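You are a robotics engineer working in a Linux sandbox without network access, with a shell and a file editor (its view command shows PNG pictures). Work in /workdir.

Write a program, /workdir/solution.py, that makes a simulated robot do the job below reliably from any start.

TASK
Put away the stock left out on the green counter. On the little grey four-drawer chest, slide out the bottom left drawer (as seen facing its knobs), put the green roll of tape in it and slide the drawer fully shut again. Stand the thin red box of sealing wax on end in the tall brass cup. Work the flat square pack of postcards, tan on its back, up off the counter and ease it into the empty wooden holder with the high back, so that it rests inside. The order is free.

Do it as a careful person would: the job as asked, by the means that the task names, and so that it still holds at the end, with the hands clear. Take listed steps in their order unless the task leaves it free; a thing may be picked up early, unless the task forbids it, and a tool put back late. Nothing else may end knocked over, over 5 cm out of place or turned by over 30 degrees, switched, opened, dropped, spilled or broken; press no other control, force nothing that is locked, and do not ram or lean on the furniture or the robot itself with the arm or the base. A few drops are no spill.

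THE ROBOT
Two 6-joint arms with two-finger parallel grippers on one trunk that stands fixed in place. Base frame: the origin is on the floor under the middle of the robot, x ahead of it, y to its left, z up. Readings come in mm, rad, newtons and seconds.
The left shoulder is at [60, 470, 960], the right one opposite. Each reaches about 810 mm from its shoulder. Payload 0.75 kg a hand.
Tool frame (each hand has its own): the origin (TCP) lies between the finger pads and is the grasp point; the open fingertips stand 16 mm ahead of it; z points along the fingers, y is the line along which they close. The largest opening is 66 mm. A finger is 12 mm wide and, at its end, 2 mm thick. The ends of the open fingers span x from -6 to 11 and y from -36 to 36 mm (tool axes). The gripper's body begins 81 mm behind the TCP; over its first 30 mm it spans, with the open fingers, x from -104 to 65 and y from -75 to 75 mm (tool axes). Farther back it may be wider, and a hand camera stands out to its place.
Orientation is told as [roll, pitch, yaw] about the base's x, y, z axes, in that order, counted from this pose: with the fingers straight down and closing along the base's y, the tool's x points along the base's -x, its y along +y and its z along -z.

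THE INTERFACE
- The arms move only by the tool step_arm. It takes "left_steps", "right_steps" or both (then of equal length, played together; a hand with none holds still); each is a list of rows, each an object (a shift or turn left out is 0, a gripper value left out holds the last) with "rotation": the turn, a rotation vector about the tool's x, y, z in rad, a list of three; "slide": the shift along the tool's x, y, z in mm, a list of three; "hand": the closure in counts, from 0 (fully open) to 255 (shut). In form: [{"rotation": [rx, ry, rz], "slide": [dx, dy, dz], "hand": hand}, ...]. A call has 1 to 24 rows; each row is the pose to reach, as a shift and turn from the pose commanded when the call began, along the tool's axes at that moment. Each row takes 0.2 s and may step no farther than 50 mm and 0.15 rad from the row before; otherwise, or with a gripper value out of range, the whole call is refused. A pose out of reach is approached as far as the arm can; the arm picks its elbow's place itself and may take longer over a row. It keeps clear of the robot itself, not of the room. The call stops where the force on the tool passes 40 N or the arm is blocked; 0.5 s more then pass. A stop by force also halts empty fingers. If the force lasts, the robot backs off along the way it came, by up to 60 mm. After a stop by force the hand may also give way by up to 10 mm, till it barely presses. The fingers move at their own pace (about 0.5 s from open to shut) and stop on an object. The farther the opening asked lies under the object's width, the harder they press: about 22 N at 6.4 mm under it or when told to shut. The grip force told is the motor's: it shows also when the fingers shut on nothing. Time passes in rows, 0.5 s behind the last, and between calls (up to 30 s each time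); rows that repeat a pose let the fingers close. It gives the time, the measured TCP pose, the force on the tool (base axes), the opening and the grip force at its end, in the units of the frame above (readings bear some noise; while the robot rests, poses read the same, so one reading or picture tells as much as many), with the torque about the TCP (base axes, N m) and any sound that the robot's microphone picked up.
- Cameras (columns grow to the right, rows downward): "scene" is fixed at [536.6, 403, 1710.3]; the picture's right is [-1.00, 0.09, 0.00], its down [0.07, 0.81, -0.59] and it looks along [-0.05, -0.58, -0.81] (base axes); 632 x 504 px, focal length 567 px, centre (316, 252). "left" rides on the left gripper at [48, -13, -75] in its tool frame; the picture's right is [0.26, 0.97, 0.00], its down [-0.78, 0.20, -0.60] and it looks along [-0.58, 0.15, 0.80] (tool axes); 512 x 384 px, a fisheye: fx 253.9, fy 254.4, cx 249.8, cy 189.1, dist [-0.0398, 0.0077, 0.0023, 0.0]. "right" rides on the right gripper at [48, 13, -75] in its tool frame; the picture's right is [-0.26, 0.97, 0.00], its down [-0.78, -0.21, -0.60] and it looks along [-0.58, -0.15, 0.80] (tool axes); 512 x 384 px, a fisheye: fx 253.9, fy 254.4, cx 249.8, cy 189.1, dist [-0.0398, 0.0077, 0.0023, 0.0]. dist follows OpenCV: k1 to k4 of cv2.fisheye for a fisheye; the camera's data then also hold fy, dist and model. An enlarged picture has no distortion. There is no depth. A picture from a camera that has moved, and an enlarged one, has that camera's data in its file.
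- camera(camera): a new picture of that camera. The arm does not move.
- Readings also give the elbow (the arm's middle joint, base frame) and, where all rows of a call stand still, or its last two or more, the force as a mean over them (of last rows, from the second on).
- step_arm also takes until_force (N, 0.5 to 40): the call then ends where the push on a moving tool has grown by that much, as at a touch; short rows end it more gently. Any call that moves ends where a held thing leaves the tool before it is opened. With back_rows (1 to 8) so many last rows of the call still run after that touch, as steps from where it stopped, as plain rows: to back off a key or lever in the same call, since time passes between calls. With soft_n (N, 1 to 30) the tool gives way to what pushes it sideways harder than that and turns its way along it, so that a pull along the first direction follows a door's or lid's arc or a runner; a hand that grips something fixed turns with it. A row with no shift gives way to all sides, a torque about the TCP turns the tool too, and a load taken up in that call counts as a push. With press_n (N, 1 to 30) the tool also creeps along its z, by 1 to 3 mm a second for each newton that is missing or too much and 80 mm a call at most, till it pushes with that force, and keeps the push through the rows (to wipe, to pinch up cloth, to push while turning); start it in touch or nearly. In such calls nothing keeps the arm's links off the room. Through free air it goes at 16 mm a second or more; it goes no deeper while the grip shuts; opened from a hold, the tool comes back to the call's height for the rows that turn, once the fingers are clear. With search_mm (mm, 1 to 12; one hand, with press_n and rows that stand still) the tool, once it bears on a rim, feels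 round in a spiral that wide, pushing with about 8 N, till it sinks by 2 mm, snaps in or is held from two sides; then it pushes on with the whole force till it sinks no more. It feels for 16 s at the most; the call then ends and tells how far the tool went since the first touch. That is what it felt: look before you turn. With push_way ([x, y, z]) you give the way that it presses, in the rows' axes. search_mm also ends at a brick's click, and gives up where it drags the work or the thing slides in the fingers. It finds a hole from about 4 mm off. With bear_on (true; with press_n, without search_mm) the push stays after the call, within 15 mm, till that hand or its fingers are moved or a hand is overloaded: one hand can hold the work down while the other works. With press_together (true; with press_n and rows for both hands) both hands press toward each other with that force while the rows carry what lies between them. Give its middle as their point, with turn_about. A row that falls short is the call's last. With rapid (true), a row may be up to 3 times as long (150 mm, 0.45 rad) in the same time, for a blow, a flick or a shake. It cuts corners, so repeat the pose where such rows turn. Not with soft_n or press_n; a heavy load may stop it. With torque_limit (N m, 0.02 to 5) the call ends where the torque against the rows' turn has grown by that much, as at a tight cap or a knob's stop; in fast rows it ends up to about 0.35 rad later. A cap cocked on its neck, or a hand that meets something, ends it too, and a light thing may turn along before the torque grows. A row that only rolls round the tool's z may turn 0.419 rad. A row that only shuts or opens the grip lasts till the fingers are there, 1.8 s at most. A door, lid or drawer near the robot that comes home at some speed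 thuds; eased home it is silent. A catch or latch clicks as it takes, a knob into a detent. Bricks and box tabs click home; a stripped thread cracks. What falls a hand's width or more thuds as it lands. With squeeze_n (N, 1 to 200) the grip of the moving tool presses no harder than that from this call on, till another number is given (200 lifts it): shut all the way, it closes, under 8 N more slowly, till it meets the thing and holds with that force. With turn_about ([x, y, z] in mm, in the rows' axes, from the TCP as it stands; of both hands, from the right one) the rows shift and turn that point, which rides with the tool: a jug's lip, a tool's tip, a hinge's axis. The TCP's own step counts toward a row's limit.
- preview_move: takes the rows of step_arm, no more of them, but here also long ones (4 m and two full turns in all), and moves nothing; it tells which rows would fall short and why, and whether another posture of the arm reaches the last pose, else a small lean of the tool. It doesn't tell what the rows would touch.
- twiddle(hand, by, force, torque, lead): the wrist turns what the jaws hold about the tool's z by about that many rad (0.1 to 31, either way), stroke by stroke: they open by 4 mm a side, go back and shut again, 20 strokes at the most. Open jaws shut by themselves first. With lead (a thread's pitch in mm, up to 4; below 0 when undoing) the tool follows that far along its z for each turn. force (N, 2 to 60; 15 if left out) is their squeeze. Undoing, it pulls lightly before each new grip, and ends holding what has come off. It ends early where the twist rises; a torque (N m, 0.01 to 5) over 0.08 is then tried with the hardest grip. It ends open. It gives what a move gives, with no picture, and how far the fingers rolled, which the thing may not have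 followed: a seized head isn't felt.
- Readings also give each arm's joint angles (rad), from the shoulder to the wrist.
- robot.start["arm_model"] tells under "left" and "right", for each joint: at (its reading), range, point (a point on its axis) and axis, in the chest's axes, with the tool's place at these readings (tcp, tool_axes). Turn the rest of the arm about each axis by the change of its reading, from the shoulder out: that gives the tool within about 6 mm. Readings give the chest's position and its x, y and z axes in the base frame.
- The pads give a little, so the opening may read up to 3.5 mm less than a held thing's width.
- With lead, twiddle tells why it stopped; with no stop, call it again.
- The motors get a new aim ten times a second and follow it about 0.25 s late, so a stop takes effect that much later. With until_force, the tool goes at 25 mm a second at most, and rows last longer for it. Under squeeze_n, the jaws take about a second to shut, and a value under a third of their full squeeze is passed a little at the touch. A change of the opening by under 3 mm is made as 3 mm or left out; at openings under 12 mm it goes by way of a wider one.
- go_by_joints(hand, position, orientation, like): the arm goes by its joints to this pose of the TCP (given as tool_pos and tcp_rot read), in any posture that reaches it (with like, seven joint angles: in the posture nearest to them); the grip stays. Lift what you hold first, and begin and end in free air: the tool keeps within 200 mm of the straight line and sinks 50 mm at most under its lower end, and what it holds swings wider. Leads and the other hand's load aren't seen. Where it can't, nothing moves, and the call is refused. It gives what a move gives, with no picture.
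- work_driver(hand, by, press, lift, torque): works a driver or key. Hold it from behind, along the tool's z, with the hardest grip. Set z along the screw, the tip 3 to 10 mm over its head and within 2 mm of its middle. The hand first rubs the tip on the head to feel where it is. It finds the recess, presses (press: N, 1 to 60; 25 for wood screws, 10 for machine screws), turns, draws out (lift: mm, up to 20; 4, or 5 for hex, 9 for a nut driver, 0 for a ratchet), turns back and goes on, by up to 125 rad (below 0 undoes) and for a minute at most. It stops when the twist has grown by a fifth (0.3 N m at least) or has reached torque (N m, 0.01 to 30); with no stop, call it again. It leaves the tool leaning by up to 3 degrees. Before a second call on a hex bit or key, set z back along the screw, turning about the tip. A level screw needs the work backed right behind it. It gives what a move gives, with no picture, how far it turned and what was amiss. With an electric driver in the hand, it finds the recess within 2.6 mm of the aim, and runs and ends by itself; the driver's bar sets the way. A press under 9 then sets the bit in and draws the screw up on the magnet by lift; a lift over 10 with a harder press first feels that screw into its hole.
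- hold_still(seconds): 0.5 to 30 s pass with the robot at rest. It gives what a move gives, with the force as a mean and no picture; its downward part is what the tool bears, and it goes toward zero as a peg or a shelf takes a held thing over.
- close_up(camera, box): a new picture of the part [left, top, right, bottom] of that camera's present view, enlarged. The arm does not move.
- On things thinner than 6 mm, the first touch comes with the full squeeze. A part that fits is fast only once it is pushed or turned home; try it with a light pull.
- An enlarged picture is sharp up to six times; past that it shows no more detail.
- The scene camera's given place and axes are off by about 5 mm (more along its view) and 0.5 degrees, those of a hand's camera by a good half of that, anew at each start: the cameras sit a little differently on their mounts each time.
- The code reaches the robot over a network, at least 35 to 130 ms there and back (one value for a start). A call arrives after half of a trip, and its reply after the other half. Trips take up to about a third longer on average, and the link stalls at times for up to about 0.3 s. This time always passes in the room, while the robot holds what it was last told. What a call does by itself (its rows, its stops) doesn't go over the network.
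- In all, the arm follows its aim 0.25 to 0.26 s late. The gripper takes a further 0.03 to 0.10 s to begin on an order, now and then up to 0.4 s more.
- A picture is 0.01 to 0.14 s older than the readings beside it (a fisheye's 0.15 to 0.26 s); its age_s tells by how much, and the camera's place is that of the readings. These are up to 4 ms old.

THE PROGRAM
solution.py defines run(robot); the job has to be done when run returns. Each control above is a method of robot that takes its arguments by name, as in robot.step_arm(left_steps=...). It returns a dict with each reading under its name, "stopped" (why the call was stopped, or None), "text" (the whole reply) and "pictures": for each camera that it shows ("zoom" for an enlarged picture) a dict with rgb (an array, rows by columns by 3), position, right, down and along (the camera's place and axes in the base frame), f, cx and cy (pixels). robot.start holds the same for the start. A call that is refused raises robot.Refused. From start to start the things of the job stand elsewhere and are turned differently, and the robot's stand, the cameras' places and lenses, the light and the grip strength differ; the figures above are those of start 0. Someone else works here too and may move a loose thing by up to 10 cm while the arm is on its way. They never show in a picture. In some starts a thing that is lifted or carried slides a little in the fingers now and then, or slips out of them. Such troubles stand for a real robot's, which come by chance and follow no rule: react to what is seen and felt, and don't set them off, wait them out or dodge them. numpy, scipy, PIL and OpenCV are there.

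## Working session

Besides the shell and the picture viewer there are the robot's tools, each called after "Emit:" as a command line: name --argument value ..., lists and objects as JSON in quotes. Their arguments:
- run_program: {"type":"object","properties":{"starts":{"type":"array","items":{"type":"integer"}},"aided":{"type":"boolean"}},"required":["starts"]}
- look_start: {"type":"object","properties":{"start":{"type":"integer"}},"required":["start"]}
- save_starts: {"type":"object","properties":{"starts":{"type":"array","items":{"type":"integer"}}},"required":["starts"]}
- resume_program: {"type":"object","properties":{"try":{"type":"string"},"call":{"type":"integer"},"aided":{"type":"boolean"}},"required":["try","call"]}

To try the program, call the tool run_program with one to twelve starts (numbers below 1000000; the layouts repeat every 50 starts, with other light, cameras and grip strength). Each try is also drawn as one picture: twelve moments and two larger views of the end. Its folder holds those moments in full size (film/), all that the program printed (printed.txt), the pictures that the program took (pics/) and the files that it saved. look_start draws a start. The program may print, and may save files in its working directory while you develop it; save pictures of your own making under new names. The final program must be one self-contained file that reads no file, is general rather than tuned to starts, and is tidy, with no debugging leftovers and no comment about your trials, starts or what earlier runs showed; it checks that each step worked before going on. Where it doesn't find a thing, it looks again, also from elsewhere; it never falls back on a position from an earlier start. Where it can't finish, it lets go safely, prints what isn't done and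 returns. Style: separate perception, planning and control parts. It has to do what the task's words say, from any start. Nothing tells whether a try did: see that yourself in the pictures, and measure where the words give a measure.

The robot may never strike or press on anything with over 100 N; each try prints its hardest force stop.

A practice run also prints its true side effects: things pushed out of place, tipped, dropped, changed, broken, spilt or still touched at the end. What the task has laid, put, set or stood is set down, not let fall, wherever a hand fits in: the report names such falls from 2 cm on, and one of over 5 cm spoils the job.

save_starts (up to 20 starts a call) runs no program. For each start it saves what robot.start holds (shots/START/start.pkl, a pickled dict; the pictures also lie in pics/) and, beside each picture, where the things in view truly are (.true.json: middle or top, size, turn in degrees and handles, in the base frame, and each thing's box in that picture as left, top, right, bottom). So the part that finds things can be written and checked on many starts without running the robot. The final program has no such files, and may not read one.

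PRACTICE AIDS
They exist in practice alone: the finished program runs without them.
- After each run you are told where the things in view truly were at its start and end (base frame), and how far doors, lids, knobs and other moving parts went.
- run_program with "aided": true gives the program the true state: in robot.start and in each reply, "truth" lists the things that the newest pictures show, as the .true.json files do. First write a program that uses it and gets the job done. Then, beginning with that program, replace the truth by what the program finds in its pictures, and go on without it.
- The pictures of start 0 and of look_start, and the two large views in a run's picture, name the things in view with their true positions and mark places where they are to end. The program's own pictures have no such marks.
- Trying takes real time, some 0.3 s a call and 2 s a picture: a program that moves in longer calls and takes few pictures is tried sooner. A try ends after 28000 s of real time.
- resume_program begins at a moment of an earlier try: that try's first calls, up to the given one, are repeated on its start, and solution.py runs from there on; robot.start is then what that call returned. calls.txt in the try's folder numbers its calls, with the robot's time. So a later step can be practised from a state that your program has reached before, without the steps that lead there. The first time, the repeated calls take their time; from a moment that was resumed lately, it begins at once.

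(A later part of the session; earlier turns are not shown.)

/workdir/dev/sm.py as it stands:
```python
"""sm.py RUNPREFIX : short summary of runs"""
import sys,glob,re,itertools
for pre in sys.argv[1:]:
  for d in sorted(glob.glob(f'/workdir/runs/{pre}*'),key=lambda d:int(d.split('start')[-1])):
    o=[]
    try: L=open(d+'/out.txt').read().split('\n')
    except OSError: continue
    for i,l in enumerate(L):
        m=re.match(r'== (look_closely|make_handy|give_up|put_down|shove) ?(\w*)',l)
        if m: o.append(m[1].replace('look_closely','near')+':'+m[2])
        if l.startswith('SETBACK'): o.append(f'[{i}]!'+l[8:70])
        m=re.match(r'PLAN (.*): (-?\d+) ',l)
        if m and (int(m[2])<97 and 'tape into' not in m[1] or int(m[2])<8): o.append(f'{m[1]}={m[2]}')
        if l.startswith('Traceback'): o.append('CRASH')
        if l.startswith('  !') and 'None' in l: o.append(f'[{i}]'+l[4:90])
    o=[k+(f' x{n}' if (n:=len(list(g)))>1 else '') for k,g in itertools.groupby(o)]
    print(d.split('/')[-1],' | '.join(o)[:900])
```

```bash
cd /workdir/dev; python3 sm.py 029; ls /workdir/runs | tail -15
```

```text
029_start1102 
029_start1105 [40]!the wax has slid in the fingers | near:tape | [167]!the tape is not in the drawer | near:tape | [215]!the tape is not in the drawer | near:tape | give_up:tape | near:tape | give_up:tape | near:tape | give_up:tape | near:tape x2 | [287]!the tape is not in the drawer | near:tape | [303]!there is no room to take the tape | make_handy:tape | put_down:right | put the tape down=90 | [391]!the tape is not in the drawer | near:holder | [432]!the pack has moved | near:holder | [449]!there is no room to take the pack | make_handy:pack | shove:pack
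029_start1109 
029_start1110 
029_start1113 near:wax | [21]!there is no room to stand the wax in the cup | make_handy:wax | lift the wax=89 | put_down:left | put the wax down=95 | near:tape
029_start1116 [64]!there is no room to take the knob | make_handy:cup | shove:cup | [191]!the pack has moved | [202]!there is no room to take the pack | make_handy:pack | shove:pack
029_start1117 [88]!the tape has moved | near:holder
029_start1118 [15]!there is no room to stand the wax in the cup | make_handy:wax | put_down:left | put the wax down=91
029_start1121 near:wax
029_start1127 near:holder
028_start318
028_start323
028_start326
028_start329
028_start335
029_start1102
029_start1105
029_start1109
029_start1110
029_start1113
029_start1116
029_start1117
029_start1118
029_start1121
029_start1127
```

```bash
cd /workdir; ls runs/029_start1105; cut -c1-220 runs/029_start1105/out.txt | head -250
```

```text
calls.txt
film
film.png
log.pkl
out.txt
pics
printed.txt
solution.py
look 0 call 0 take_in ['scene'] 4.4s {'chest': 0.51, 'holder': 0.15, 'cup': 0.42, 'pack': 0.62, 'wax': 0.28, 'tape': 0.4}  
look 1 call 0 track ['left', 'right'] 1.5s set()  
look 2 call 0 take_in ['scene', 'left', 'right'] 40.3s {'chest': 0.85, 'holder': 0.56, 'cup': 0.69, 'pack': 1.49, 'wax': 1.13, 'tape': 1.17}  
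== survey (call 2)
PLAN rest the arm: 160 [260, 290, 1100] 0.2s
  l 3 rows 17 to [ 260.6  290.6 1099.6] err [-0.6  1.1 -0.5] F [ 8. -7.  7.] gap 65.9 
PLAN rest the arm: 160 [260, 290, 1100] 0.1s
  r 5 rows 16 to [ 260.4 -290.9 1099.1] err [-0.9 -0.6  0.3] F [6. 9. 8.] gap 65.9 
look 3 call 9 take_in ['scene', 'left', 'right'] 37.5s {'chest': 0.87, 'holder': 0.53, 'cup': 0.86, 'pack': 1.18, 'wax': 0.95, 'tape': 0.73}  
== stow_wax (call 9)
== find wax (call 9)
look 4 call 13 take_in ['scene', 'scene', 'left', 'right'] 6.1s {'wax': 1.05}  
== find cup (call 13)
look 5 call 17 take_in ['scene', 'scene', 'left', 'right'] 6.6s {'cup': 1.28}  
== with_room wax  (call 17)
PLAN stand the wax in the cup: 104 ['left', 180, 61, 18, 32, 49, 0, 0, 9, 15] 18.5s
== pick wax left (call 17)
== reach wax left (call 17)
  l 20 rows 24 to [334.1  78.  938.2] err [ 1.3 -1.4  1.6] F [-11.  23.  -4.] gap 42.2 
look 6 call 22 take_in ['left', 'scene'] 1.5s {}  
  l 23 rows 7 to [337.7  97.3 905.5] err [-0.6  0.2 -1.3] F [ 13. -23.  -0.] gap 42.2 
look 7 call 24 take_in ['left'] 0.7s {}  
  l 25 rows 6 to [338.9 108.1 886.4] err [ 0.7  0.1 -0.2] F [ 12. -19.  -2.] gap 42.2 
look 8 call 26 take_in ['left'] 0.2s {}  
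  l 27 rows 1 to [338.5 108.3 886.3] err [-1.4  1.1 -0.9] F [ 14. -20.  -3.] gap 42.2 
  l 28 rows 1 to [338.4 108.4 886. ] err [-1.  -0.7 -0.1] F [-1.  3. -2.] gap 42.2 
== shut 200 (call 28)
   gap 13.0
  l 30 rows 6 to [338.2 106.6 920.5] err [ 1.3 -0.9 -1.8] F [ 1. -2. -9.] gap 13.0 touch
look 9 call 32 take_in ['left', 'scene'] 0.7s {}  
look 10 call 32 locate ['left', 'scene'] 0.9s ('wax', 10, 0.25, '[38.6  0.2 26.6  1. ]')  
== set_in left  (call 32)
PLAN stand the wax in the cup: 104 [55, 0, 0, 8, 1] 1.2s
  l 34 rows 12 to [ 549.   235.4 1091.7] err [ 1.8 -3.3 -1.9] F [ 15. -15.   2.] gap 13.0 
look 11 call 36 take_in ['left', 'scene'] 2.0s {}  
look 12 call 36 locate ['left', 'scene'] 3.4s ('wax', 10, 0.25, '[24.7 -0.1 52.6  1. ]')  
PLAN stand the wax in the cup: 113 [26, 3, 2, 0, 3] 2.2s
  l 37 rows 7 to [ 537.2  239.6 1104.7] err [0.5 0.4 0. ] F [ 3. -3. -5.] gap 13.0 
look 13 call 39 take_in ['left', 'scene'] 0.8s {}  
look 14 call 39 locate ['left', 'scene'] 3.2s ('wax', 10, 0.29, '[30.6 -0.1 60.   1. ]')  
SETBACK the wax has slid in the fingers
== recover (call 39)
  l 40 rows 9 to [ 515.1  240.4 1150.3] err [ 3.2  0.5 -1.1] F [ 2. -1. -9.] gap 13.0 touch
== stow_wax (call 40)
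== find cup (call 40)
look 15 call 44 take_in ['scene', 'scene', 'left', 'right'] 3.9s {'cup': 0.73}  
== set_in left  (call 44)
PLAN stand the wax in the cup: 114 [21, 0, 1, 0, 3] 1.1s
  l 45 rows 2 to [ 542.5  240.9 1112.1] err [-0.1  0.1 -0.7] F [ 1. -1.  7.] gap 13.0 
look 16 call 47 take_in ['left', 'scene'] 2.0s {}  
look 17 call 47 locate ['left', 'scene'] 0.4s ('wax', 10, 0.38, '[30.3 -0.1 60.8  1. ]')  
PLAN stand the wax in the cup: 114 [2, 2, 2, 0, 3] 2.3s
  l 48 rows 3 to [ 542.1  242.7 1112.9] err [ 0.9  0.5 -1.6] F [20. -8.  8.] gap 13.0 
look 18 call 50 take_in ['left', 'scene'] 0.8s {}  
look 19 call 50 locate ['left', 'scene'] 2.6s ('wax', 10, 0.33, '[30.5 -0.1 60.2  1. ]')  
  l 51 rows 8 to [ 541.6  244.5 1080.4] err [ 0.9  0.7 -1.2] F [17. -8.  5.] gap 13.0 
look 20 call 53 take_in ['left', 'scene'] 2.2s {}  
look 21 call 53 locate ['left', 'scene'] 0.5s ('wax', 10, 0.42, '[30.4 -0.2 60.   1. ]')  
  l 54 rows 8 to [ 542.1  244.7 1048.5] err [ 0.7  0.2 -0.4] F [ 0. -0.  6.] gap 13.0 
look 22 call 56 take_in ['left', 'scene'] 0.7s {}  
look 23 call 56 locate ['left', 'scene'] 0.2s ('wax', 10, 0.46, '[30.1 -0.1 60.   1. ]')  
  l 57 rows 8 to [ 542.2  244.4 1017. ] err [ 0.9 -0.8 -0.4] F [1. 1. 6.] gap 13.0 
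look 24 call 59 take_in ['left', 'scene'] 2.7s {}  
look 25 call 59 locate ['left', 'scene'] 0.6s ('wax', 10, 0.36, '[30.8 -0.2 59.6  1. ]')  
  l 60 rows 8 to [541.3 244.1 985.8] err [ 1.1  0.1 -0.6] F [3. 0. 8.] gap 13.0 touch
== let_go left 23.0 (call 60)
== confirm left wax (call 61)
  l 62 rows 9 to [ 542.7  244.1 1035.4] err [0.8 0.7 1.2] F [ 3.  0. -9.] gap 23.0 touch
look 26 call 64 take_in ['left', 'scene'] 9.5s {'wax': 0.46}  
== stow_tape (call 64)
== find tape (call 64)
PLAN rest the arm: 160 [260, 290, 1100] 0.2s
  l 65 rows 14 to [ 260.8  290.8 1100. ] err [ 0.2  4.1 -1.1] F [ 7. -6.  3.] gap 23.0 
look 27 call 70 take_in ['scene', 'scene', 'left', 'right'] 1.8s {'tape': 0.82}  
== slide_drawer 50.0 (call 70)
== find chest (call 70)
look 28 call 74 take_in ['scene', 'scene', 'left', 'right'] 3.3s {'chest': 1.34}  
== with_room tape  (call 74)
PLAN take the knob: 116 ['right', 0, 33, 0] 0.9s
== reach drawer right (call 74)
  r 76 rows 21 to [499.4 -32.7 936.1] err [0.9 4.  0.9] F [ -9. -15.   2.] gap 36.0 
look 29 call 78 take_in ['right', 'scene'] 1.9s {'cup': -0.0}  
  r 79 rows 7 to [530.9 -31.3 915.3] err [-0.2  0.9 -0.7] F [-12. -16.   3.] gap 36.0 
look 30 call 80 take_in ['right'] 0.5s {}  
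  r 81 rows 5 to [548.8 -31.2 903.3] err [-1.1  2.3 -1.1] F [-17. -17.   2.] gap 36.0 
  r 82 rows 1 to [548.9 -31.2 903.3] err [-1.   0.1 -0.3] F [ -8. -10.  -1.] gap 36.0 
look 31 call 83 take_in ['right'] 0.6s {}  
  r 84 rows 1 to [548.6 -31.3 902.9] err [ 0.1 -0.   0. ] F [ 6. 10. -6.] gap 36.0 
== shut 10 (call 84)
   gap 11.0
  r 86 rows 17 to [497.7 -31.2 902.9] err [ 0.2 -0.2 -0. ] F [15. 18. -0.] gap 11.0 touch
== leave_knob right right (call 86)
  r 88 rows 5 to [459.3 -31.  928.5] err [-0.8  0.9 -1.1] F [10. 17. -6.] gap 36.2 touch
look 32 call 90 take_in ['right', 'scene'] 0.6s {}  
look 33 call 90 locate ['right', 'scene'] 0.1s ('drawer', 8, 0.46, '[-85.4  38.1  -0.    1. ]')  
== with_room tape  (call 90)
PLAN rest the arm: 160 [260, 290, 1100] 0.1s
  r 91 rows 20 to [ 259.7 -289.4 1101.6] err [ 0.8 -2.4 -2. ] F [ 7. 10.  6.] gap 36.2 
PLAN take the tape: 112 ['left', 0, 55] 1.7s
== pick tape left (call 92)
== reach tape left (call 92)
  l 94 rows 12 to [288.4  61.1 929. ] err [ 2.   3.3 -0.8] F [0. 0. 6.] gap 65.9 
look 34 call 96 take_in ['left', 'scene'] 1.1s {}  
  l 97 rows 7 to [300.6  42.9 899.6] err [ 1.9 -3.2  3.6] F [-6. 10.  2.] gap 65.9 
  l 98 rows 1 to [300.3  43.3 900.3] err [-0.2  1.  -0.6] F [ 2. -2. -4.] gap 65.9 
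look 35 call 99 take_in ['left'] 0.3s {}  
  l 100 rows 6 to [306.3  32.2 881.4] err [ 1.3 -0.9  1.9] F [-6. 11.  4.] gap 65.9 
  l 101 rows 1 to [306.   32.5 882. ] err [ 0.3 -0.6  0.5] F [ 2. -6. -2.] gap 65.9 
look 36 call 102 take_in ['left'] 0.3s {}  
  l 103 rows 1 to [306.5  32.4 881.4] err [-0.9  0.6 -1.3] F [ 4. -8.  0.] gap 65.9 
  l 104 rows 1 to [306.6  32.2 880.9] err [ 0.1  1.4 -0.8] F [-2.  6. -4.] gap 65.9 
  l 105 rows 1 to [306.6  32.3 880.9] err [ 0.5 -0.1  0.2] F [-1.  3. -1.] gap 65.9 
== shut 200 (call 105)
   gap 41.0
  l 107 rows 6 to [307.2  32.2 916.2] err [ 0.5  1.1 -0.2] F [  1.  -2. -10.] gap 41.0 touch
look 37 call 109 take_in ['left', 'scene'] 1.0s {}  
look 38 call 109 locate ['left', 'scene'] 2.0s ('tape', 10, 0.3, '[ 5.3 -0.  12.1  1. ]')  
== hand_over left (call 109)
PLAN hand the tape over: 129 [90, 0, 131, 16, 57, 102, 25, 3] 4.5s
  l 110 rows 15 to [414.5  16.6 917.7] err [ 0.3 -0.8  2.2] F [-7.  4.  4.] gap 41.0 
look 39 call 112 take_in ['left', 'scene'] 1.0s {}  
look 40 call 112 locate ['left', 'scene'] 0.3s ('tape', 10, 0.6, '[ 5.4  0.1 12.3  1. ]')  
== reach tape right (call 112)
  r 114 rows 16 to [398.6 -68.  948.6] err [-1.4 -3.4 -6.3] F [-8. -6.  5.] gap 40.0 
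look 41 call 116 take_in ['right', 'scene'] 1.5s {}  
  r 117 rows 7 to [405.6 -34.5 929.2] err [ 0.9 -0.2  1.7] F [-10. -10.   2.] gap 40.0 
look 42 call 118 take_in ['right'] 0.5s {}  
  r 119 rows 6 to [411.  -15.7 917.9] err [-0.4  0.8  0.5] F [-5. -8.  4.] gap 40.0 
look 43 call 120 take_in ['right'] 0.3s {}  
  r 121 rows 1 to [409.8 -17.3 918.2] err [ 0.6 -2.  -2.2] F [13. 12. -7.] gap 40.0 
  r 122 rows 1 to [409.8 -17.3 918.2] err [ 0.5 -0.7  0.9] F [ 2.  3. -0.] gap 40.0 
== shut 200 (call 122)
   gap 14.2
  l 125 rows 5 to [424.2  60.4 939.6] err [-0.1 -0.4 -0.7] F [ 13. -10.  -7.] gap 65.6 touch
PLAN rest the arm: 160 [260, 290, 1100] 0.2s
  l 126 rows 20 to [ 259.6  289.3 1101.6] err [-1.3 -0.5  1.4] F [  7. -10.   6.] gap 65.6 
look 44 call 129 take_in ['right', 'scene'] 2.0s {}  
look 45 call 129 locate ['right', 'scene'] 3.5s ('tape', 10, 0.15, '[ 3.9 -0.  24.7  1. ]')  
== set_in right  (call 129)
PLAN put the tape into the drawer: 10 [-45, 26, -6, 40, 55, 1, -1, 48] 34.6s
  r 131 rows 12 to [511.3 -48.1 973.3] err [ 0.2  0.7 -0.9] F [-15. -15.  -3.] gap 14.1 
look 46 call 133 take_in ['right', 'scene'] 2.0s {}  
look 47 call 133 locate ['right', 'scene'] 0.7s ('tape', 10, 0.38, '[ 7.  -0.1 29.7  1. ]')  
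PLAN put the tape into the drawer: 17 [-45, 27, -3, 42, 54, 4, -17, 55] 43.6s
  r 134 rows 1 to [512.3 -36.1 980.7] err [-0.4 -0.4 -3.2] F [-15. -15.  -3.] gap 14.1 
look 48 call 136 take_in ['right', 'scene'] 0.4s {}  
look 49 call 136 locate ['right', 'scene'] 2.4s ('tape', 10, 0.35, '[ 6.9 -0.  29.9  1. ]')  
  r 137 rows 4 to [521.2 -39.6 966.6] err [-0.8  0.8  6. ] F [1. 3. 9.] gap 14.1 
  r 138 rows 1 to [521.2 -39.6 966.6] err [2.2 1.1 6.9] F [ 7.  9. 14.] gap 14.1 
  r 139 rows 1 to [521.2 -39.6 966.6] err [0.8 0.8 5.9] F [-12. -12.   3.] gap 14.1 
  r 140 rows 1 to [521.2 -39.6 966.6] err [0.7 0.5 5.1] F [-13. -12.   4.] gap 14.1 
  r 141 rows 1 to [521.2 -39.6 966.6] err [0.6 0.1 4.9] F [-5. -6. 10.] gap 14.1 
look 50 call 143 take_in ['right', 'scene'] 1.5s {}  
look 51 call 143 locate ['right', 'scene'] 5.9s ('tape', 10, 0.34, '[ 6.8 -0.2 29.7  1. ]')  
  r 144 rows 11 to [542.6 -47.  933.7] err [-2.3  8.7 33.5] F [-19. -11.  15.] gap 14.2 touch
== let_go right 20.1 (call 144)
== confirm right tape (call 145)
  r 146 rows 9 to [527.9 -78.2 969.6] err [ 0.2  0.7 -1.4] F [18. 15. -0.] gap 20.2 touch
look 52 call 148 take_in ['right', 'scene'] 19.0s {'chest': -0.01, 'tape': 0.21}  
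== find tape (call 148)
PLAN rest the arm: 160 [260, 290, 1100] 0.2s
  r 149 rows 18 to [ 260.6 -288.9 1099.8] err [ 1.7 -1.5  2.6] F [7. 9. 6.] gap 20.2 
look 53 call 154 take_in ['scene', 'scene', 'left', 'right'] 68.4s {'chest': 1.27, 'tape': 0.4}  
== look_closely tape  (call 154)
PLAN look closely: 130 ['right', 0, 57, 230] 0.6s
  r 155 rows 19 to [ 503.  -114.1 1022.2] err [-0.4 -2.4 -1.2] F [-17. -13.  -6.] gap 65.9 
look 54 call 157 take_in ['right', 'scene'] 16.8s {'tape': 0.56}  
SETBACK the tape is not in the drawer
== recover (call 157)
  r 158 rows 9 to [ 482.  -136.9 1062.1] err [-1.1 -2.  -1.3] F [ 5.  4. -3.] gap 65.9 touch
== stow_tape (call 158)
== find tape (call 158)
PLAN rest the arm: 160 [260, 290, 1100] 0.1s
  r 159 rows 17 to [ 258.4 -290.3 1099.2] err [ 0.6 -1.   1.3] F [9. 8. 6.] gap 65.9 
look 55 call 164 take_in ['scene', 'scene', 'left', 'right'] 41.4s {'tape': 0.49}  
== look_closely tape  (call 164)
PLAN look closely: 130 ['right', 0, 57, 230] 1.4s
  r 165 rows 19 to [ 503.2 -114.9 1021.8] err [ 0.6 -2.  -0.9] F [-18. -13.  -6.] gap 65.9 
look 56 call 167 take_in ['right', 'scene'] 12.4s {'tape': 0.57}  
== slide_drawer 50.0 (call 167)
== with_room tape  (call 167)
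PLAN rest the arm: 160 [260, 290, 1100] 0.0s
  r 168 rows 19 to [ 258.4 -290.8 1099. ] err [ 0.3 -0.8  1. ] F [9. 8. 6.] gap 65.9 
PLAN take the tape: 112 ['right', 0, 37] 0.3s
== pick tape right (call 169)
== reach tape right (call 169)
  r 171 rows 18 to [ 497.9 -127.   934.9] err [ 2.6 -2.   1.6] F [-12.  -7.   4.] gap 40.0 
look 57 call 173 take_in ['right', 'scene'] 1.5s {'tape': 0.35}  
  r 174 rows 7 to [ 512.9 -100.7  912.6] err [-0.1  0.2 -1.7] F [-12.  -8.   4.] gap 40.0 
look 58 call 175 take_in ['right'] 0.2s {}  
  r 176 rows 6 to [523.1 -87.2 899.1] err [-0.5  0.3  0.3] F [-12. -10.   5.] gap 40.0 
look 59 call 177 take_in ['right'] 0.1s {}  
  r 178 rows 1 to [523.  -87.4 899.3] err [0.6 0.2 0.5] F [ 9.  5. -1.] gap 40.0 
== shut 200 (call 178)
   gap 14.1
  r 180 rows 6 to [523.6 -87.5 934.4] err [ 1.2 -0.6 -1. ] F [ 5.  4. -6.] gap 14.1 touch
look 60 call 182 take_in ['right', 'scene'] 0.6s {}  
look 61 call 182 locate ['right', 'scene'] 1.0s ('tape', 10, 0.17, '[ 2.7  0.2 24.4  1. ]')  
== set_in right  (call 182)
PLAN put the tape into the drawer: 10 [-45, 28, -7, 42, 55, -4, 4, 58] 10.6s
  r 183 rows 14 to [527.2 -44.8 976.3] err [-1.  -0.1  0.2] F [-17. -17.  -5.] gap 14.1 
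look 62 call 185 take_in ['right', 'scene'] 0.5s {}  
look 63 call 185 locate ['right', 'scene'] 1.0s ('tape', 10, 0.29, '[ 3.   0.2 24.1  1. ]')  
PLAN put the tape into the drawer: 11 [-45, 28, -7, 41, 55, -7, -6, 63] 8.7s
  r 186 rows 1 to [529.1 -39.9 977.7] err [-1.1 -1.3 -1.2] F [-17. -17.  -4.] gap 14.1 
look 64 call 188 take_in ['right', 'scene'] 0.3s {}  
look 65 call 188 locate ['right', 'scene'] 1.1s ('tape', 10, 0.28, '[ 2.7  0.1 24.3  1. ]')  
  r 189 rows 4 to [535.8 -41.3 964.4] err [ 0.3 -1.2 -0.7] F [-14. -12.  -0.] gap 14.1 
look 66 call 191 take_in ['right', 'scene'] 0.4s {}  
look 67 call 191 locate ['right', 'scene'] 1.1s ('tape', 10, 0.25, '[ 2.6 -0.1 24.5  1. ]')  
  r 192 rows 9 to [550.6 -44.3 933.4] err [-1.7  1.9  8.8] F [-16. -13.   4.] gap 14.1 touch
== let_go right 20.1 (call 192)
== confirm right tape (call 193)
  r 194 rows 9 to [528.7 -62.7 983.4] err [-0.2  0.6 -1.5] F [18. 17.  0.] gap 20.2 touch
look 68 call 196 take_in ['right', 'scene'] 4.9s {'tape': 0.28}  
SETBACK the tape is not in the drawer
== recover (call 196)
  r 197 rows 9 to [ 506.1  -62.1 1026.6] err [ 1.1 -0.3  0.7] F [ 1.  0. -9.] gap 20.2 touch
== stow_tape (call 197)
== find tape (call 197)
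PLAN rest the arm: 160 [260, 290, 1100] 0.0s
  r 198 rows 18 to [ 259.4 -289.2 1100.1] err [ 2.1 -1.2  2. ] F [10.  8.  6.] gap 20.2 
look 69 call 203 take_in ['scene', 'scene', 'left', 'right'] 5.2s {'tape': 0.89}  
== slide_drawer 50.0 (call 203)
== with_room tape  (call 203)
PLAN take the tape: 107 ['right', 0, 35] 0.3s
== pick tape right (call 203)
== reach tape right (call 203)
  r 205 rows 18 to [ 507.5 -141.1  933.8] err [-1.1 -2.4  0.8] F [-13.  -5.   3.] gap 40.0 
look 70 call 207 take_in ['right', 'scene'] 0.6s {}  
  r 208 rows 7 to [ 521.3 -112.1  911.9] err [-0.2 -0.   0.2] F [-13.  -8.   4.] gap 40.0 
look 71 call 209 take_in ['right'] 0.2s {}  
  r 210 rows 6 to [529.7 -97.  899. ] err [-0.3  0.6 -1.7] F [-12.  -9.   5.] gap 40.0 
  r 211 rows 1 to [529.8 -97.  898.9] err [ 0.   0.2 -0.7] F [-2.  1. -2.] gap 40.0 
look 72 call 212 take_in ['right'] 0.1s {}  
  r 213 rows 1 to [529.4 -96.8 898.8] err [-1.1 -0.6 -3. ] F [11.  5. -7.] gap 40.0 
  r 214 rows 1 to [529.6 -96.8 898.7] err [ 0.3 -0.6  0.3] F [-5. -1. -3.] gap 40.0 
== shut 200 (call 214)
   gap 14.1
  r 216 rows 6 to [530.1 -97.2 934.4] err [-0.5 -0.4 -0.1] F [ 0.  1. -9.] gap 14.1 touch
look 73 call 218 take_in ['right', 'scene'] 0.5s {}  
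look 74 call 218 locate ['right', 'scene'] 0.8s ('tape', 10, 0.22, '[ 4.4  0.  25.   1. ]')  
== set_in right  (call 218)
PLAN put the tape into the drawer: 11 [-45, 27, -4, 38, 55, 5, -20, 52] 10.0s
  r 220 rows 16 to [526.  -27.7 974.9] err [-1.  -0.   1.1] F [-13. -15.  -3.] gap 14.1 
look 75 call 222 take_in ['right', 'scene'] 0.5s {}  
look 76 call 222 locate ['right', 'scene'] 0.1s ('tape', 10, 0.42, '[ 6.2 -0.1 24.5  1. ]')  
PLAN put the tape into the drawer: 11 [-45, 28, -8, 48, 54, -8, 4, 66] 9.4s
  r 223 rows 5 to [530.  -42.  979.2] err [0.3 1.5 0.6] F [-17. -13.  -3.] gap 14.1 
look 77 call 225 take_in ['right', 'scene'] 0.3s {}  
```

```bash
cd /workdir; cut -c1-200 runs/029_start1105/out.txt | sed -n 250,460p; cat runs/029_start1105/printed.txt | tail -20
```

```text
look 77 call 225 take_in ['right', 'scene'] 0.3s {}  
look 78 call 225 locate ['right', 'scene'] 1.0s ('tape', 10, 0.25, '[ 6.3 -0.2 24.9  1. ]')  
  r 226 rows 4 to [535.1 -42.5 964.9] err [-2.1  0.1 -1. ] F [3. 2. 7.] gap 14.1 
  r 227 rows 1 to [535.1 -42.5 964.9] err [-0.1 -0.8  0.1] F [-6. -6. -3.] gap 14.1 
look 79 call 229 take_in ['right', 'scene'] 0.4s {}  
look 80 call 229 locate ['right', 'scene'] 1.1s ('tape', 10, 0.3, '[ 6.5 -0.2 24.8  1. ]')  
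  r 230 rows 9 to [548.2 -42.7 934.7] err [-1.1  3.4  8.2] F [-18. -14.   3.] gap 14.1 touch
== let_go right 20.1 (call 230)
== confirm right tape (call 231)
  r 232 rows 9 to [526.7 -59.7 983.7] err [ 0.3 -0.6 -0.4] F [15. 13. -1.] gap 20.2 touch
look 81 call 234 take_in ['right', 'scene'] 4.6s {'tape': -0.21} {'tape'} 
== find tape (call 234)
PLAN rest the arm: 160 [260, 290, 1100] 0.0s
  r 235 rows 19 to [ 260.6 -288.6 1100.9] err [-1.1 -0.8 -1.3] F [5. 9. 4.] gap 20.2 
look 82 call 240 take_in ['scene', 'scene', 'left', 'right'] 14.9s {'tape': 0.15}  
== look_closely tape  (call 240)
PLAN look closely: 123 ['right', -4, 48, 238] 0.3s
  r 241 rows 19 to [ 520.2  -86.8 1026. ] err [ 1.3  2.1 -0.4] F [-17. -14.  -6.] gap 65.9 
look 83 call 243 take_in ['right', 'scene'] 5.3s {'tape': -0.23} {'tape'} 
== give_up tape (call 243)
== look_closely tape  (call 243)
PLAN look closely: 125 ['right', 0, 50, 230] 0.3s
  r 244 rows 1 to [ 515.1  -87.4 1026.2] err [-0.9  2.9  1. ] F [ 7.  7. -5.] gap 65.9 
look 84 call 246 take_in ['right', 'scene'] 5.4s {'tape': -0.06} {'tape'} 
== give_up tape (call 246)
== look_closely tape  (call 246)
PLAN look closely: 133 ['right', -11, 54, 230] 0.3s
  r 248 rows 23 to [ 322.9 -395.6  996.7] err [1.  1.1 2.6] F [11.  5.  4.] gap 65.9 
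look 85 call 250 take_in ['right', 'scene'] 5.0s {'tape': 0.0} {'tape'} 
== give_up tape (call 250)
== look_closely tape  (call 250)
PLAN look closely: 136 ['right', 0, 62, 230] 0.3s
  r 251 rows 11 to [ 359.3 -213.2 1004.3] err [ 1.2  2.  -0.6] F [-10.  -9.  -5.] gap 65.9 
look 86 call 253 take_in ['right', 'scene'] 6.2s {'tape': 0.37}  
== look_closely tape  (call 253)
PLAN look closely: 129 ['right', 0, 56, 230] 0.3s
  r 254 rows 13 to [ 501.3  -93.9 1006.1] err [-0.5  2.3 -2.2] F [-16. -13.  -6.] gap 65.9 
look 87 call 256 take_in ['right', 'scene'] 5.6s {'tape': 0.37}  
SETBACK the tape is not in the drawer
== recover (call 256)
  r 257 rows 9 to [ 480.3 -111.9 1044.8] err [ 0.9 -0.6 -0.1] F [19. 16.  5.] gap 65.9 touch
== stow_tape (call 257)
== find tape (call 257)
PLAN rest the arm: 160 [260, 290, 1100] 0.0s
  r 258 rows 18 to [ 260.4 -290.3 1099.7] err [-1.7 -0.3  0.2] F [10.  8.  5.] gap 65.9 
look 88 call 263 take_in ['scene', 'scene', 'left', 'right'] 15.0s {'tape': 0.39}  
== look_closely tape  (call 263)
PLAN look closely: 129 ['right', 0, 56, 230] 0.4s
  r 264 rows 20 to [ 500.3  -92.7 1006.8] err [ 1.8  1.8 -0.7] F [-19. -15.  -7.] gap 65.9 
look 89 call 266 take_in ['right', 'scene'] 5.8s {'tape': 0.37}  
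== slide_drawer 50.0 (call 266)
== with_room tape  (call 266)
PLAN rest the arm: 160 [260, 290, 1100] 0.0s
  r 267 rows 20 to [ 259.2 -290.5 1098.6] err [-1.6 -1.7  4. ] F [8. 7. 6.] gap 65.9 
SETBACK there is no room to take the tape
== make_handy tape (call 268)
PLAN take the tape: 111 ['right', -14, 55] 0.8s
== pick tape right (call 268)
== reach tape right (call 268)
  r 270 rows 18 to [498.2 -64.4 928.5] err [-0.1  0.5 -1.7] F [-13. -13.   1.] gap 65.9 
look 90 call 272 take_in ['right', 'scene'] 0.6s {}  
  r 273 rows 7 to [516.3 -54.  897. ] err [0.  1.3 0.4] F [-14. -13.   1.] gap 65.9 
look 91 call 274 take_in ['right'] 0.4s {}  
  r 275 rows 6 to [527.3 -48.4 879.8] err [0.4 2.6 1. ] F [-16. -15.  -0.] gap 65.9 
  r 276 rows 1 to [527.4 -48.3 879.8] err [-0.9  0.1 -0. ] F [-4. -5. -3.] gap 65.9 
look 92 call 277 take_in ['right'] 0.3s {}  
  r 278 rows 1 to [527.1 -47.7 881. ] err [ 0.   0.6 -1.2] F [14. 14. -4.] gap 65.9 
== shut 200 (call 278)
   gap 42.7
  r 280 rows 6 to [527.3 -46.4 916.7] err [-1.4  0.4 -0.5] F [ -0.   0. -10.] gap 42.7 touch
look 93 call 282 take_in ['right', 'scene'] 0.6s {}  
look 94 call 282 locate ['right', 'scene'] 0.9s ('tape', 10, 0.2, '[ 4.   0.1 10.8  1. ]')  
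== put_down right (call 282)
PLAN put the tape down: 90 [100, 70, 52, -18] 1.8s
  r 283 rows 5 to [379.5  67.4 919.3] err [ 0.  -1.   0.5] F [11. 19. -4.] gap 42.7 
look 95 call 285 take_in ['right', 'scene'] 0.4s {}  
look 96 call 285 locate ['right', 'scene'] 1.0s ('tape', 10, 0.29, '[ 3.9  0.1 11.2  1. ]')  
  r 286 rows 6 to [378.7  66.2 888.7] err [-1.2 -0.7 -0.9] F [3. 3. 7.] gap 42.7 
  r 287 rows 4 to [378.7  66.3 878.7] err [ 0.7 -0.4  2.1] F [-3. -7.  7.] gap 42.7 touch
== let_go right 54.7 (call 287)
  r 289 rows 9 to [378.9  66.3 930.9] err [ 0.2 -0.1 -0.3] F [ 0.  0. -8.] gap 54.6 touch
== find tape (call 289)
PLAN rest the arm: 160 [260, 290, 1100] 0.0s
  r 290 rows 20 to [ 258.9 -290.9 1099.9] err [ 0.7 -2.8  3.2] F [ 6. 10.  6.] gap 54.6 
look 97 call 295 take_in ['scene', 'scene', 'left', 'right'] 5.7s {'tape': 0.72}  
PLAN take the tape: 112 ['left', 0, 55] 0.6s
== pick tape left (call 295)
== reach tape left (call 295)
  l 297 rows 12 to [358.5  99.2 928.9] err [1.1 0.1 1.9] F [ 0. -0.  6.] gap 65.6 
look 98 call 299 take_in ['left', 'scene'] 0.5s {}  
  l 300 rows 7 to [372.7  83.5 899. ] err [ 0.4 -0.3  0.7] F [-9.  9.  3.] gap 65.6 
look 99 call 301 take_in ['left'] 0.2s {}  
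  l 302 rows 6 to [380.   74.  880.6] err [ 0.3 -0.4  2.2] F [-8. 10.  2.] gap 65.6 
  l 303 rows 1 to [380.   74.  880.6] err [ 0.2 -0.4 -0.9] F [-3.  4.  3.] gap 65.6 
look 100 call 304 take_in ['left'] 0.2s {}  
  l 305 rows 1 to [380.   74.2 881. ] err [-0.1  0.5 -1.6] F [ 8. -9. -7.] gap 65.6 
  l 306 rows 1 to [380.4  73.7 880.1] err [ 0.4  1.2 -0.5] F [-2.  2. -2.] gap 65.6 
  l 307 rows 1 to [380.4  73.7 880.1] err [ 0.7 -0.2  0.4] F [ 2. -2.  0.] gap 65.6 
== shut 200 (call 307)
   gap 41.9
  l 309 rows 6 to [381.1  73.6 915.6] err [-0.8  0.5 -0. ] F [ 3. -4. -8.] gap 41.9 touch
look 101 call 311 take_in ['left', 'scene'] 0.7s {}  
look 102 call 311 locate ['left', 'scene'] 0.9s ('tape', 10, 0.33, '[ 5.6  0.1 12.2  1. ]')  
== hand_over left (call 311)
PLAN hand the tape over: 128 [-90, 0, 168, 15, 57, 86, 25, 20] 3.7s
  l 312 rows 13 to [448.7  15.4 917.6] err [ 2.9  1.2 -0.7] F [-13.   8.   4.] gap 41.9 
look 103 call 314 take_in ['left', 'scene'] 0.5s {}  
look 104 call 314 locate ['left', 'scene'] 0.1s ('tape', 10, 0.66, '[ 5.9  0.1 12.4  1. ]')  
== reach tape right (call 314)
  r 317 rows 18 to [432.8 -67.6 941.8] err [ 2.2 -1.4 -1.9] F [-12.  -7.   3.] gap 40.0 
look 105 call 319 take_in ['right', 'scene'] 0.3s {}  
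  r 320 rows 7 to [440.9 -35.1 925.9] err [ 0.3  0.4 -3.3] F [-11. -10.   5.] gap 40.0 
look 106 call 321 take_in ['right'] 0.1s {}  
  r 322 rows 5 to [445.8 -16.7 916. ] err [-0.2  0.3 -0.1] F [-11. -10.   4.] gap 40.0 
look 107 call 323 take_in ['right'] 0.3s {}  
  r 324 rows 1 to [446.1 -16.5 916.1] err [ 1.3 -0.9 -0.2] F [-0. -0. -2.] gap 40.0 
  r 325 rows 1 to [446.1 -16.5 916.1] err [-0.3 -0.3 -1.1] F [ 1. -1. -4.] gap 40.0 
== shut 200 (call 325)
   gap 14.2
  l 328 rows 5 to [449.4  61.2 938.4] err [ 1.6 -1.3 -0.5] F [ 13. -10.  -7.] gap 65.8 touch
PLAN rest the arm: 160 [260, 290, 1100] 0.0s
  l 329 rows 20 to [ 259.6  289.9 1101. ] err [-0.  -0.1  0.6] F [ 8. -6.  4.] gap 65.8 
look 108 call 332 take_in ['right', 'scene'] 0.5s {}  
look 109 call 332 locate ['right', 'scene'] 0.8s ('tape', 10, 0.24, '[ 5.7 -0.3 24.3  1. ]')  
== set_in right  (call 332)
PLAN put the tape into the drawer: 10 [135, 27, -7, 30, 58, -11, 4, 50] 9.5s
  r 334 rows 13 to [522.8 -48.6 971.4] err [ 1.  -1.2 -0.5] F [-12. -13.  -1.] gap 14.2 
look 110 call 336 take_in ['right', 'scene'] 0.6s {}  
look 111 call 336 locate ['right', 'scene'] 0.9s ('tape', 10, 0.2, '[ 5.4 -0.2 24.2  1. ]')  
PLAN put the tape into the drawer: 12 [135, 31, -6, 29, 57, -11, -2, 57] 10.4s
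  r 337 rows 1 to [530.6 -45.6 972.8] err [-0.2  0.6  0.2] F [-16. -18.  -3.] gap 14.2 
look 112 call 339 take_in ['right', 'scene'] 0.4s {}  
look 113 call 339 locate ['right', 'scene'] 1.2s ('tape', 10, 0.23, '[ 5.6 -0.1 24.   1. ]')  
  r 340 rows 4 to [538.3 -46.1 960.4] err [-0.7 -0.2  2. ] F [-3. -2.  4.] gap 14.2 
  r 341 rows 1 to [538.3 -46.1 960.4] err [-0.3  0.4  1.1] F [-8. -7.  2.] gap 14.2 
look 114 call 343 take_in ['right', 'scene'] 0.4s {}  
look 115 call 343 locate ['right', 'scene'] 1.3s ('tape', 10, 0.22, '[ 5.6 -0.1 24.   1. ]')  
  r 344 rows 9 to [557.  -48.2 931.4] err [-1.2  3.6 10.1] F [-17. -12.   4.] gap 14.2 touch
== let_go right 20.2 (call 344)
== confirm right tape (call 345)
  r 346 rows 9 to [526.9 -72.9 970.5] err [ 0.7 -0.7  1.4] F [20. 19.  1.] gap 19.4 touch
look 116 call 348 take_in ['right', 'scene'] 5.6s {'chest': -0.03, 'tape': 0.39}  
SETBACK the tape is not in the drawer
== recover (call 348)
  r 349 rows 9 to [ 505.2  -73.6 1016.6] err [ 0.5 -1.1  1.3] F [ 2. -0. -9.] gap 19.4 touch
== shut_drawer (call 349)
== slide_drawer 0 (call 349)
== with_room tape  (call 349)
PLAN rest the arm: 160 [260, 290, 1100] 0.0s
  r 350 rows 19 to [ 259.9 -290.2 1100.7] err [-0.4 -0.9  4. ] F [9. 8. 6.] gap 19.4 
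PLAN take the knob: 116 ['right', 0, 33, 0] 0.7s
== reach drawer right (call 351)
  r 353 rows 21 to [464.9 -22.7 936.4] err [-0.6 -1.5 -1.7] F [-10. -18.   2.] gap 36.0 
look 117 call 355 take_in ['right', 'scene'] 0.6s {'chest': 0.01}  
  r 356 rows 7 to [498.9 -23.1 915.3] err [ 1.  -0.3 -1. ] F [-12. -18.   2.] gap 36.0 
look 118 call 357 take_in ['right'] 0.2s {}  
  r 358 rows 6 to [517.4 -23.7 903.6] err [-0.2 -0.2 -0.5] F [-13. -18.   3.] gap 36.0 
look 119 call 359 take_in ['right'] 0.2s {}  
  r 360 rows 1 to [517.5 -23.3 903.7] err [-0.2 -0.4 -0.2] F [-10. -12.   3.] gap 36.0 
  r 361 rows 19 to [573.9 -27.9 903.6] err [-2.   4.3 -2.1] F [-6. -4.  3.] gap 36.0 touch
== leave_knob right right (call 361)
  r 363 rows 5 to [534.5 -21.  926.4] err [ 0.  -0.2  2.7] F [17. 23. -5.] gap 36.0 touch
look 120 call 365 take_in ['right', 'scene'] 0.5s {}  
look 121 call 365 locate ['right', 'scene'] 0.6s ('drawer', 8, 0.16, '[-37.8  38.   -0.1   1. ]')  
== stow_pack (call 365)
== find pack (call 365)
PLAN rest the arm: 160 [260, 290, 1100] 0.0s
  r 367 rows 24 to [ 259.6 -285.5 1099.3] err [ 0.7 -1.5  1.1] F [6. 9. 6.] gap 36.0 
look 122 call 372 take_in ['scene', 'scene', 'left', 'right'] 4.0s {'pack': 1.65}  
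== find holder (call 372)
look 123 call 376 take_in ['scene', 'scene', 'left', 'right'] 3.4s {'holder': 0.66}  
== look_closely holder  (call 376)
PLAN look closely: 135 ['right', 0, 62, 230] 0.2s
  r 377 rows 12 to [ 451.8 -310.7 1036.1] err [ 2.4  2.7 -0.5] F [-13.  -4.  -4.] gap 65.9 
look 124 call 379 take_in ['right', 'scene'] 2.4s {'holder': 0.42}  
== with_room pack  (call 379)
PLAN rest the arm: 160 [260, 290, 1100] 0.0s
  r 380 rows 12 to [ 259.2 -290.5 1098.6] err [-1.1 -0.8  1.1] F [9. 8. 6.] gap 65.9 
PLAN take the pack: 105 [90, -90, -6, 0, 31, 8, 11] 3.9s
== peel_pack right   (call 381)
== reach pack right  (call 381)
  r 384 rows 20 to [ 238.4 -208.4  888. ] err [-0.   2.2 -0.4] F [-0.  1.  6.] gap 36.0 
look 125 call 386 take_in ['right', 'scene'] 1.6s {'pack': 0.43}  
SETBACK the pack has moved
== recover (call 386)
  r 387 rows 9 to [ 216.1 -206.4  932.2] err [-0.2  0.6  1.2] F [  3.   0. -11.] gap 36.0 touch
== stow_pack (call 387)
== find pack (call 387)
PLAN rest the arm: 160 [260, 290, 1100] 0.0s
  r 389 rows 18 to [ 259.  -290.2 1100.3] err [-0.4 -2.   1.3] F [ 1.  3. -8.] gap 36.0 
look 126 call 394 take_in ['scene', 'scene', 'left', 'right'] 3.8s {'pack': 1.18}  
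== find holder (call 394)
look 127 call 398 take_in ['scene', 'scene', 'left', 'right'] 3.4s {'holder': 0.63}  
== look_closely holder  (call 398)
PLAN look closely: 135 ['right', 0, 62, 230] 0.2s
  r 399 rows 12 to [ 450.8 -310.2 1034.5] err [-0.8  0.1  0.6] F [-13.  -4.  -5.] gap 65.9 
look 128 call 401 take_in ['right', 'scene'] 2.4s {'holder': 0.41}  
== with_room pack  (call 401)
PLAN rest the arm: 160 [260, 290, 1100] 0.0s
  r 402 rows 12 to [ 259.4 -290.4 1098.7] err [-0.2 -1.8  4. ] F [9. 8. 6.] gap 65.9 
SETBACK there is no room to take the pack
== make_handy pack (call 403)
PLAN draw the pack along: 110 ['right', -190, 0, 80] 11.1s
== shove pack right (call 403)
  r 405 rows 12 to [ 338.2 -135.6  922.9] err [-0.5 -1.2 -1.4] F [ -9. -11.   1.] gap 22.1 
look 129 call 406 take_in ['right'] 0.3s {}  
  r 407 rows 11 to [ 338.6 -136.1  891.5] err [2.1 1.1 0.7] F [-1.  1.  6.] gap 22.1 
  r 408 rows 1 to [ 338.6 -136.   891.8] err [-0.3 -1.6 -0.7] F [ 3.  3. -4.] gap 22.1 
look 130 call 409 take_in ['right'] 0.1s {}  
  r 410 rows 4 to [ 338.5 -135.   879.8] err [0.3 1.5 4.4] F [ 2.  1. 14.] gap 22.1 touch
  r 411 rows 21 to [ 307.7 -189.   879.8] err [-0.1  0.6  4.7] F [ 9. 13. -1.] gap 22.1 touch
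Setback: the wax has slid in the fingers.
Setback: the tape is not in the drawer.
Setback: the tape is not in the drawer.
Setback: the tape is not in the drawer.
Setback: the tape is not in the drawer.
Setback: the pack has moved.
```

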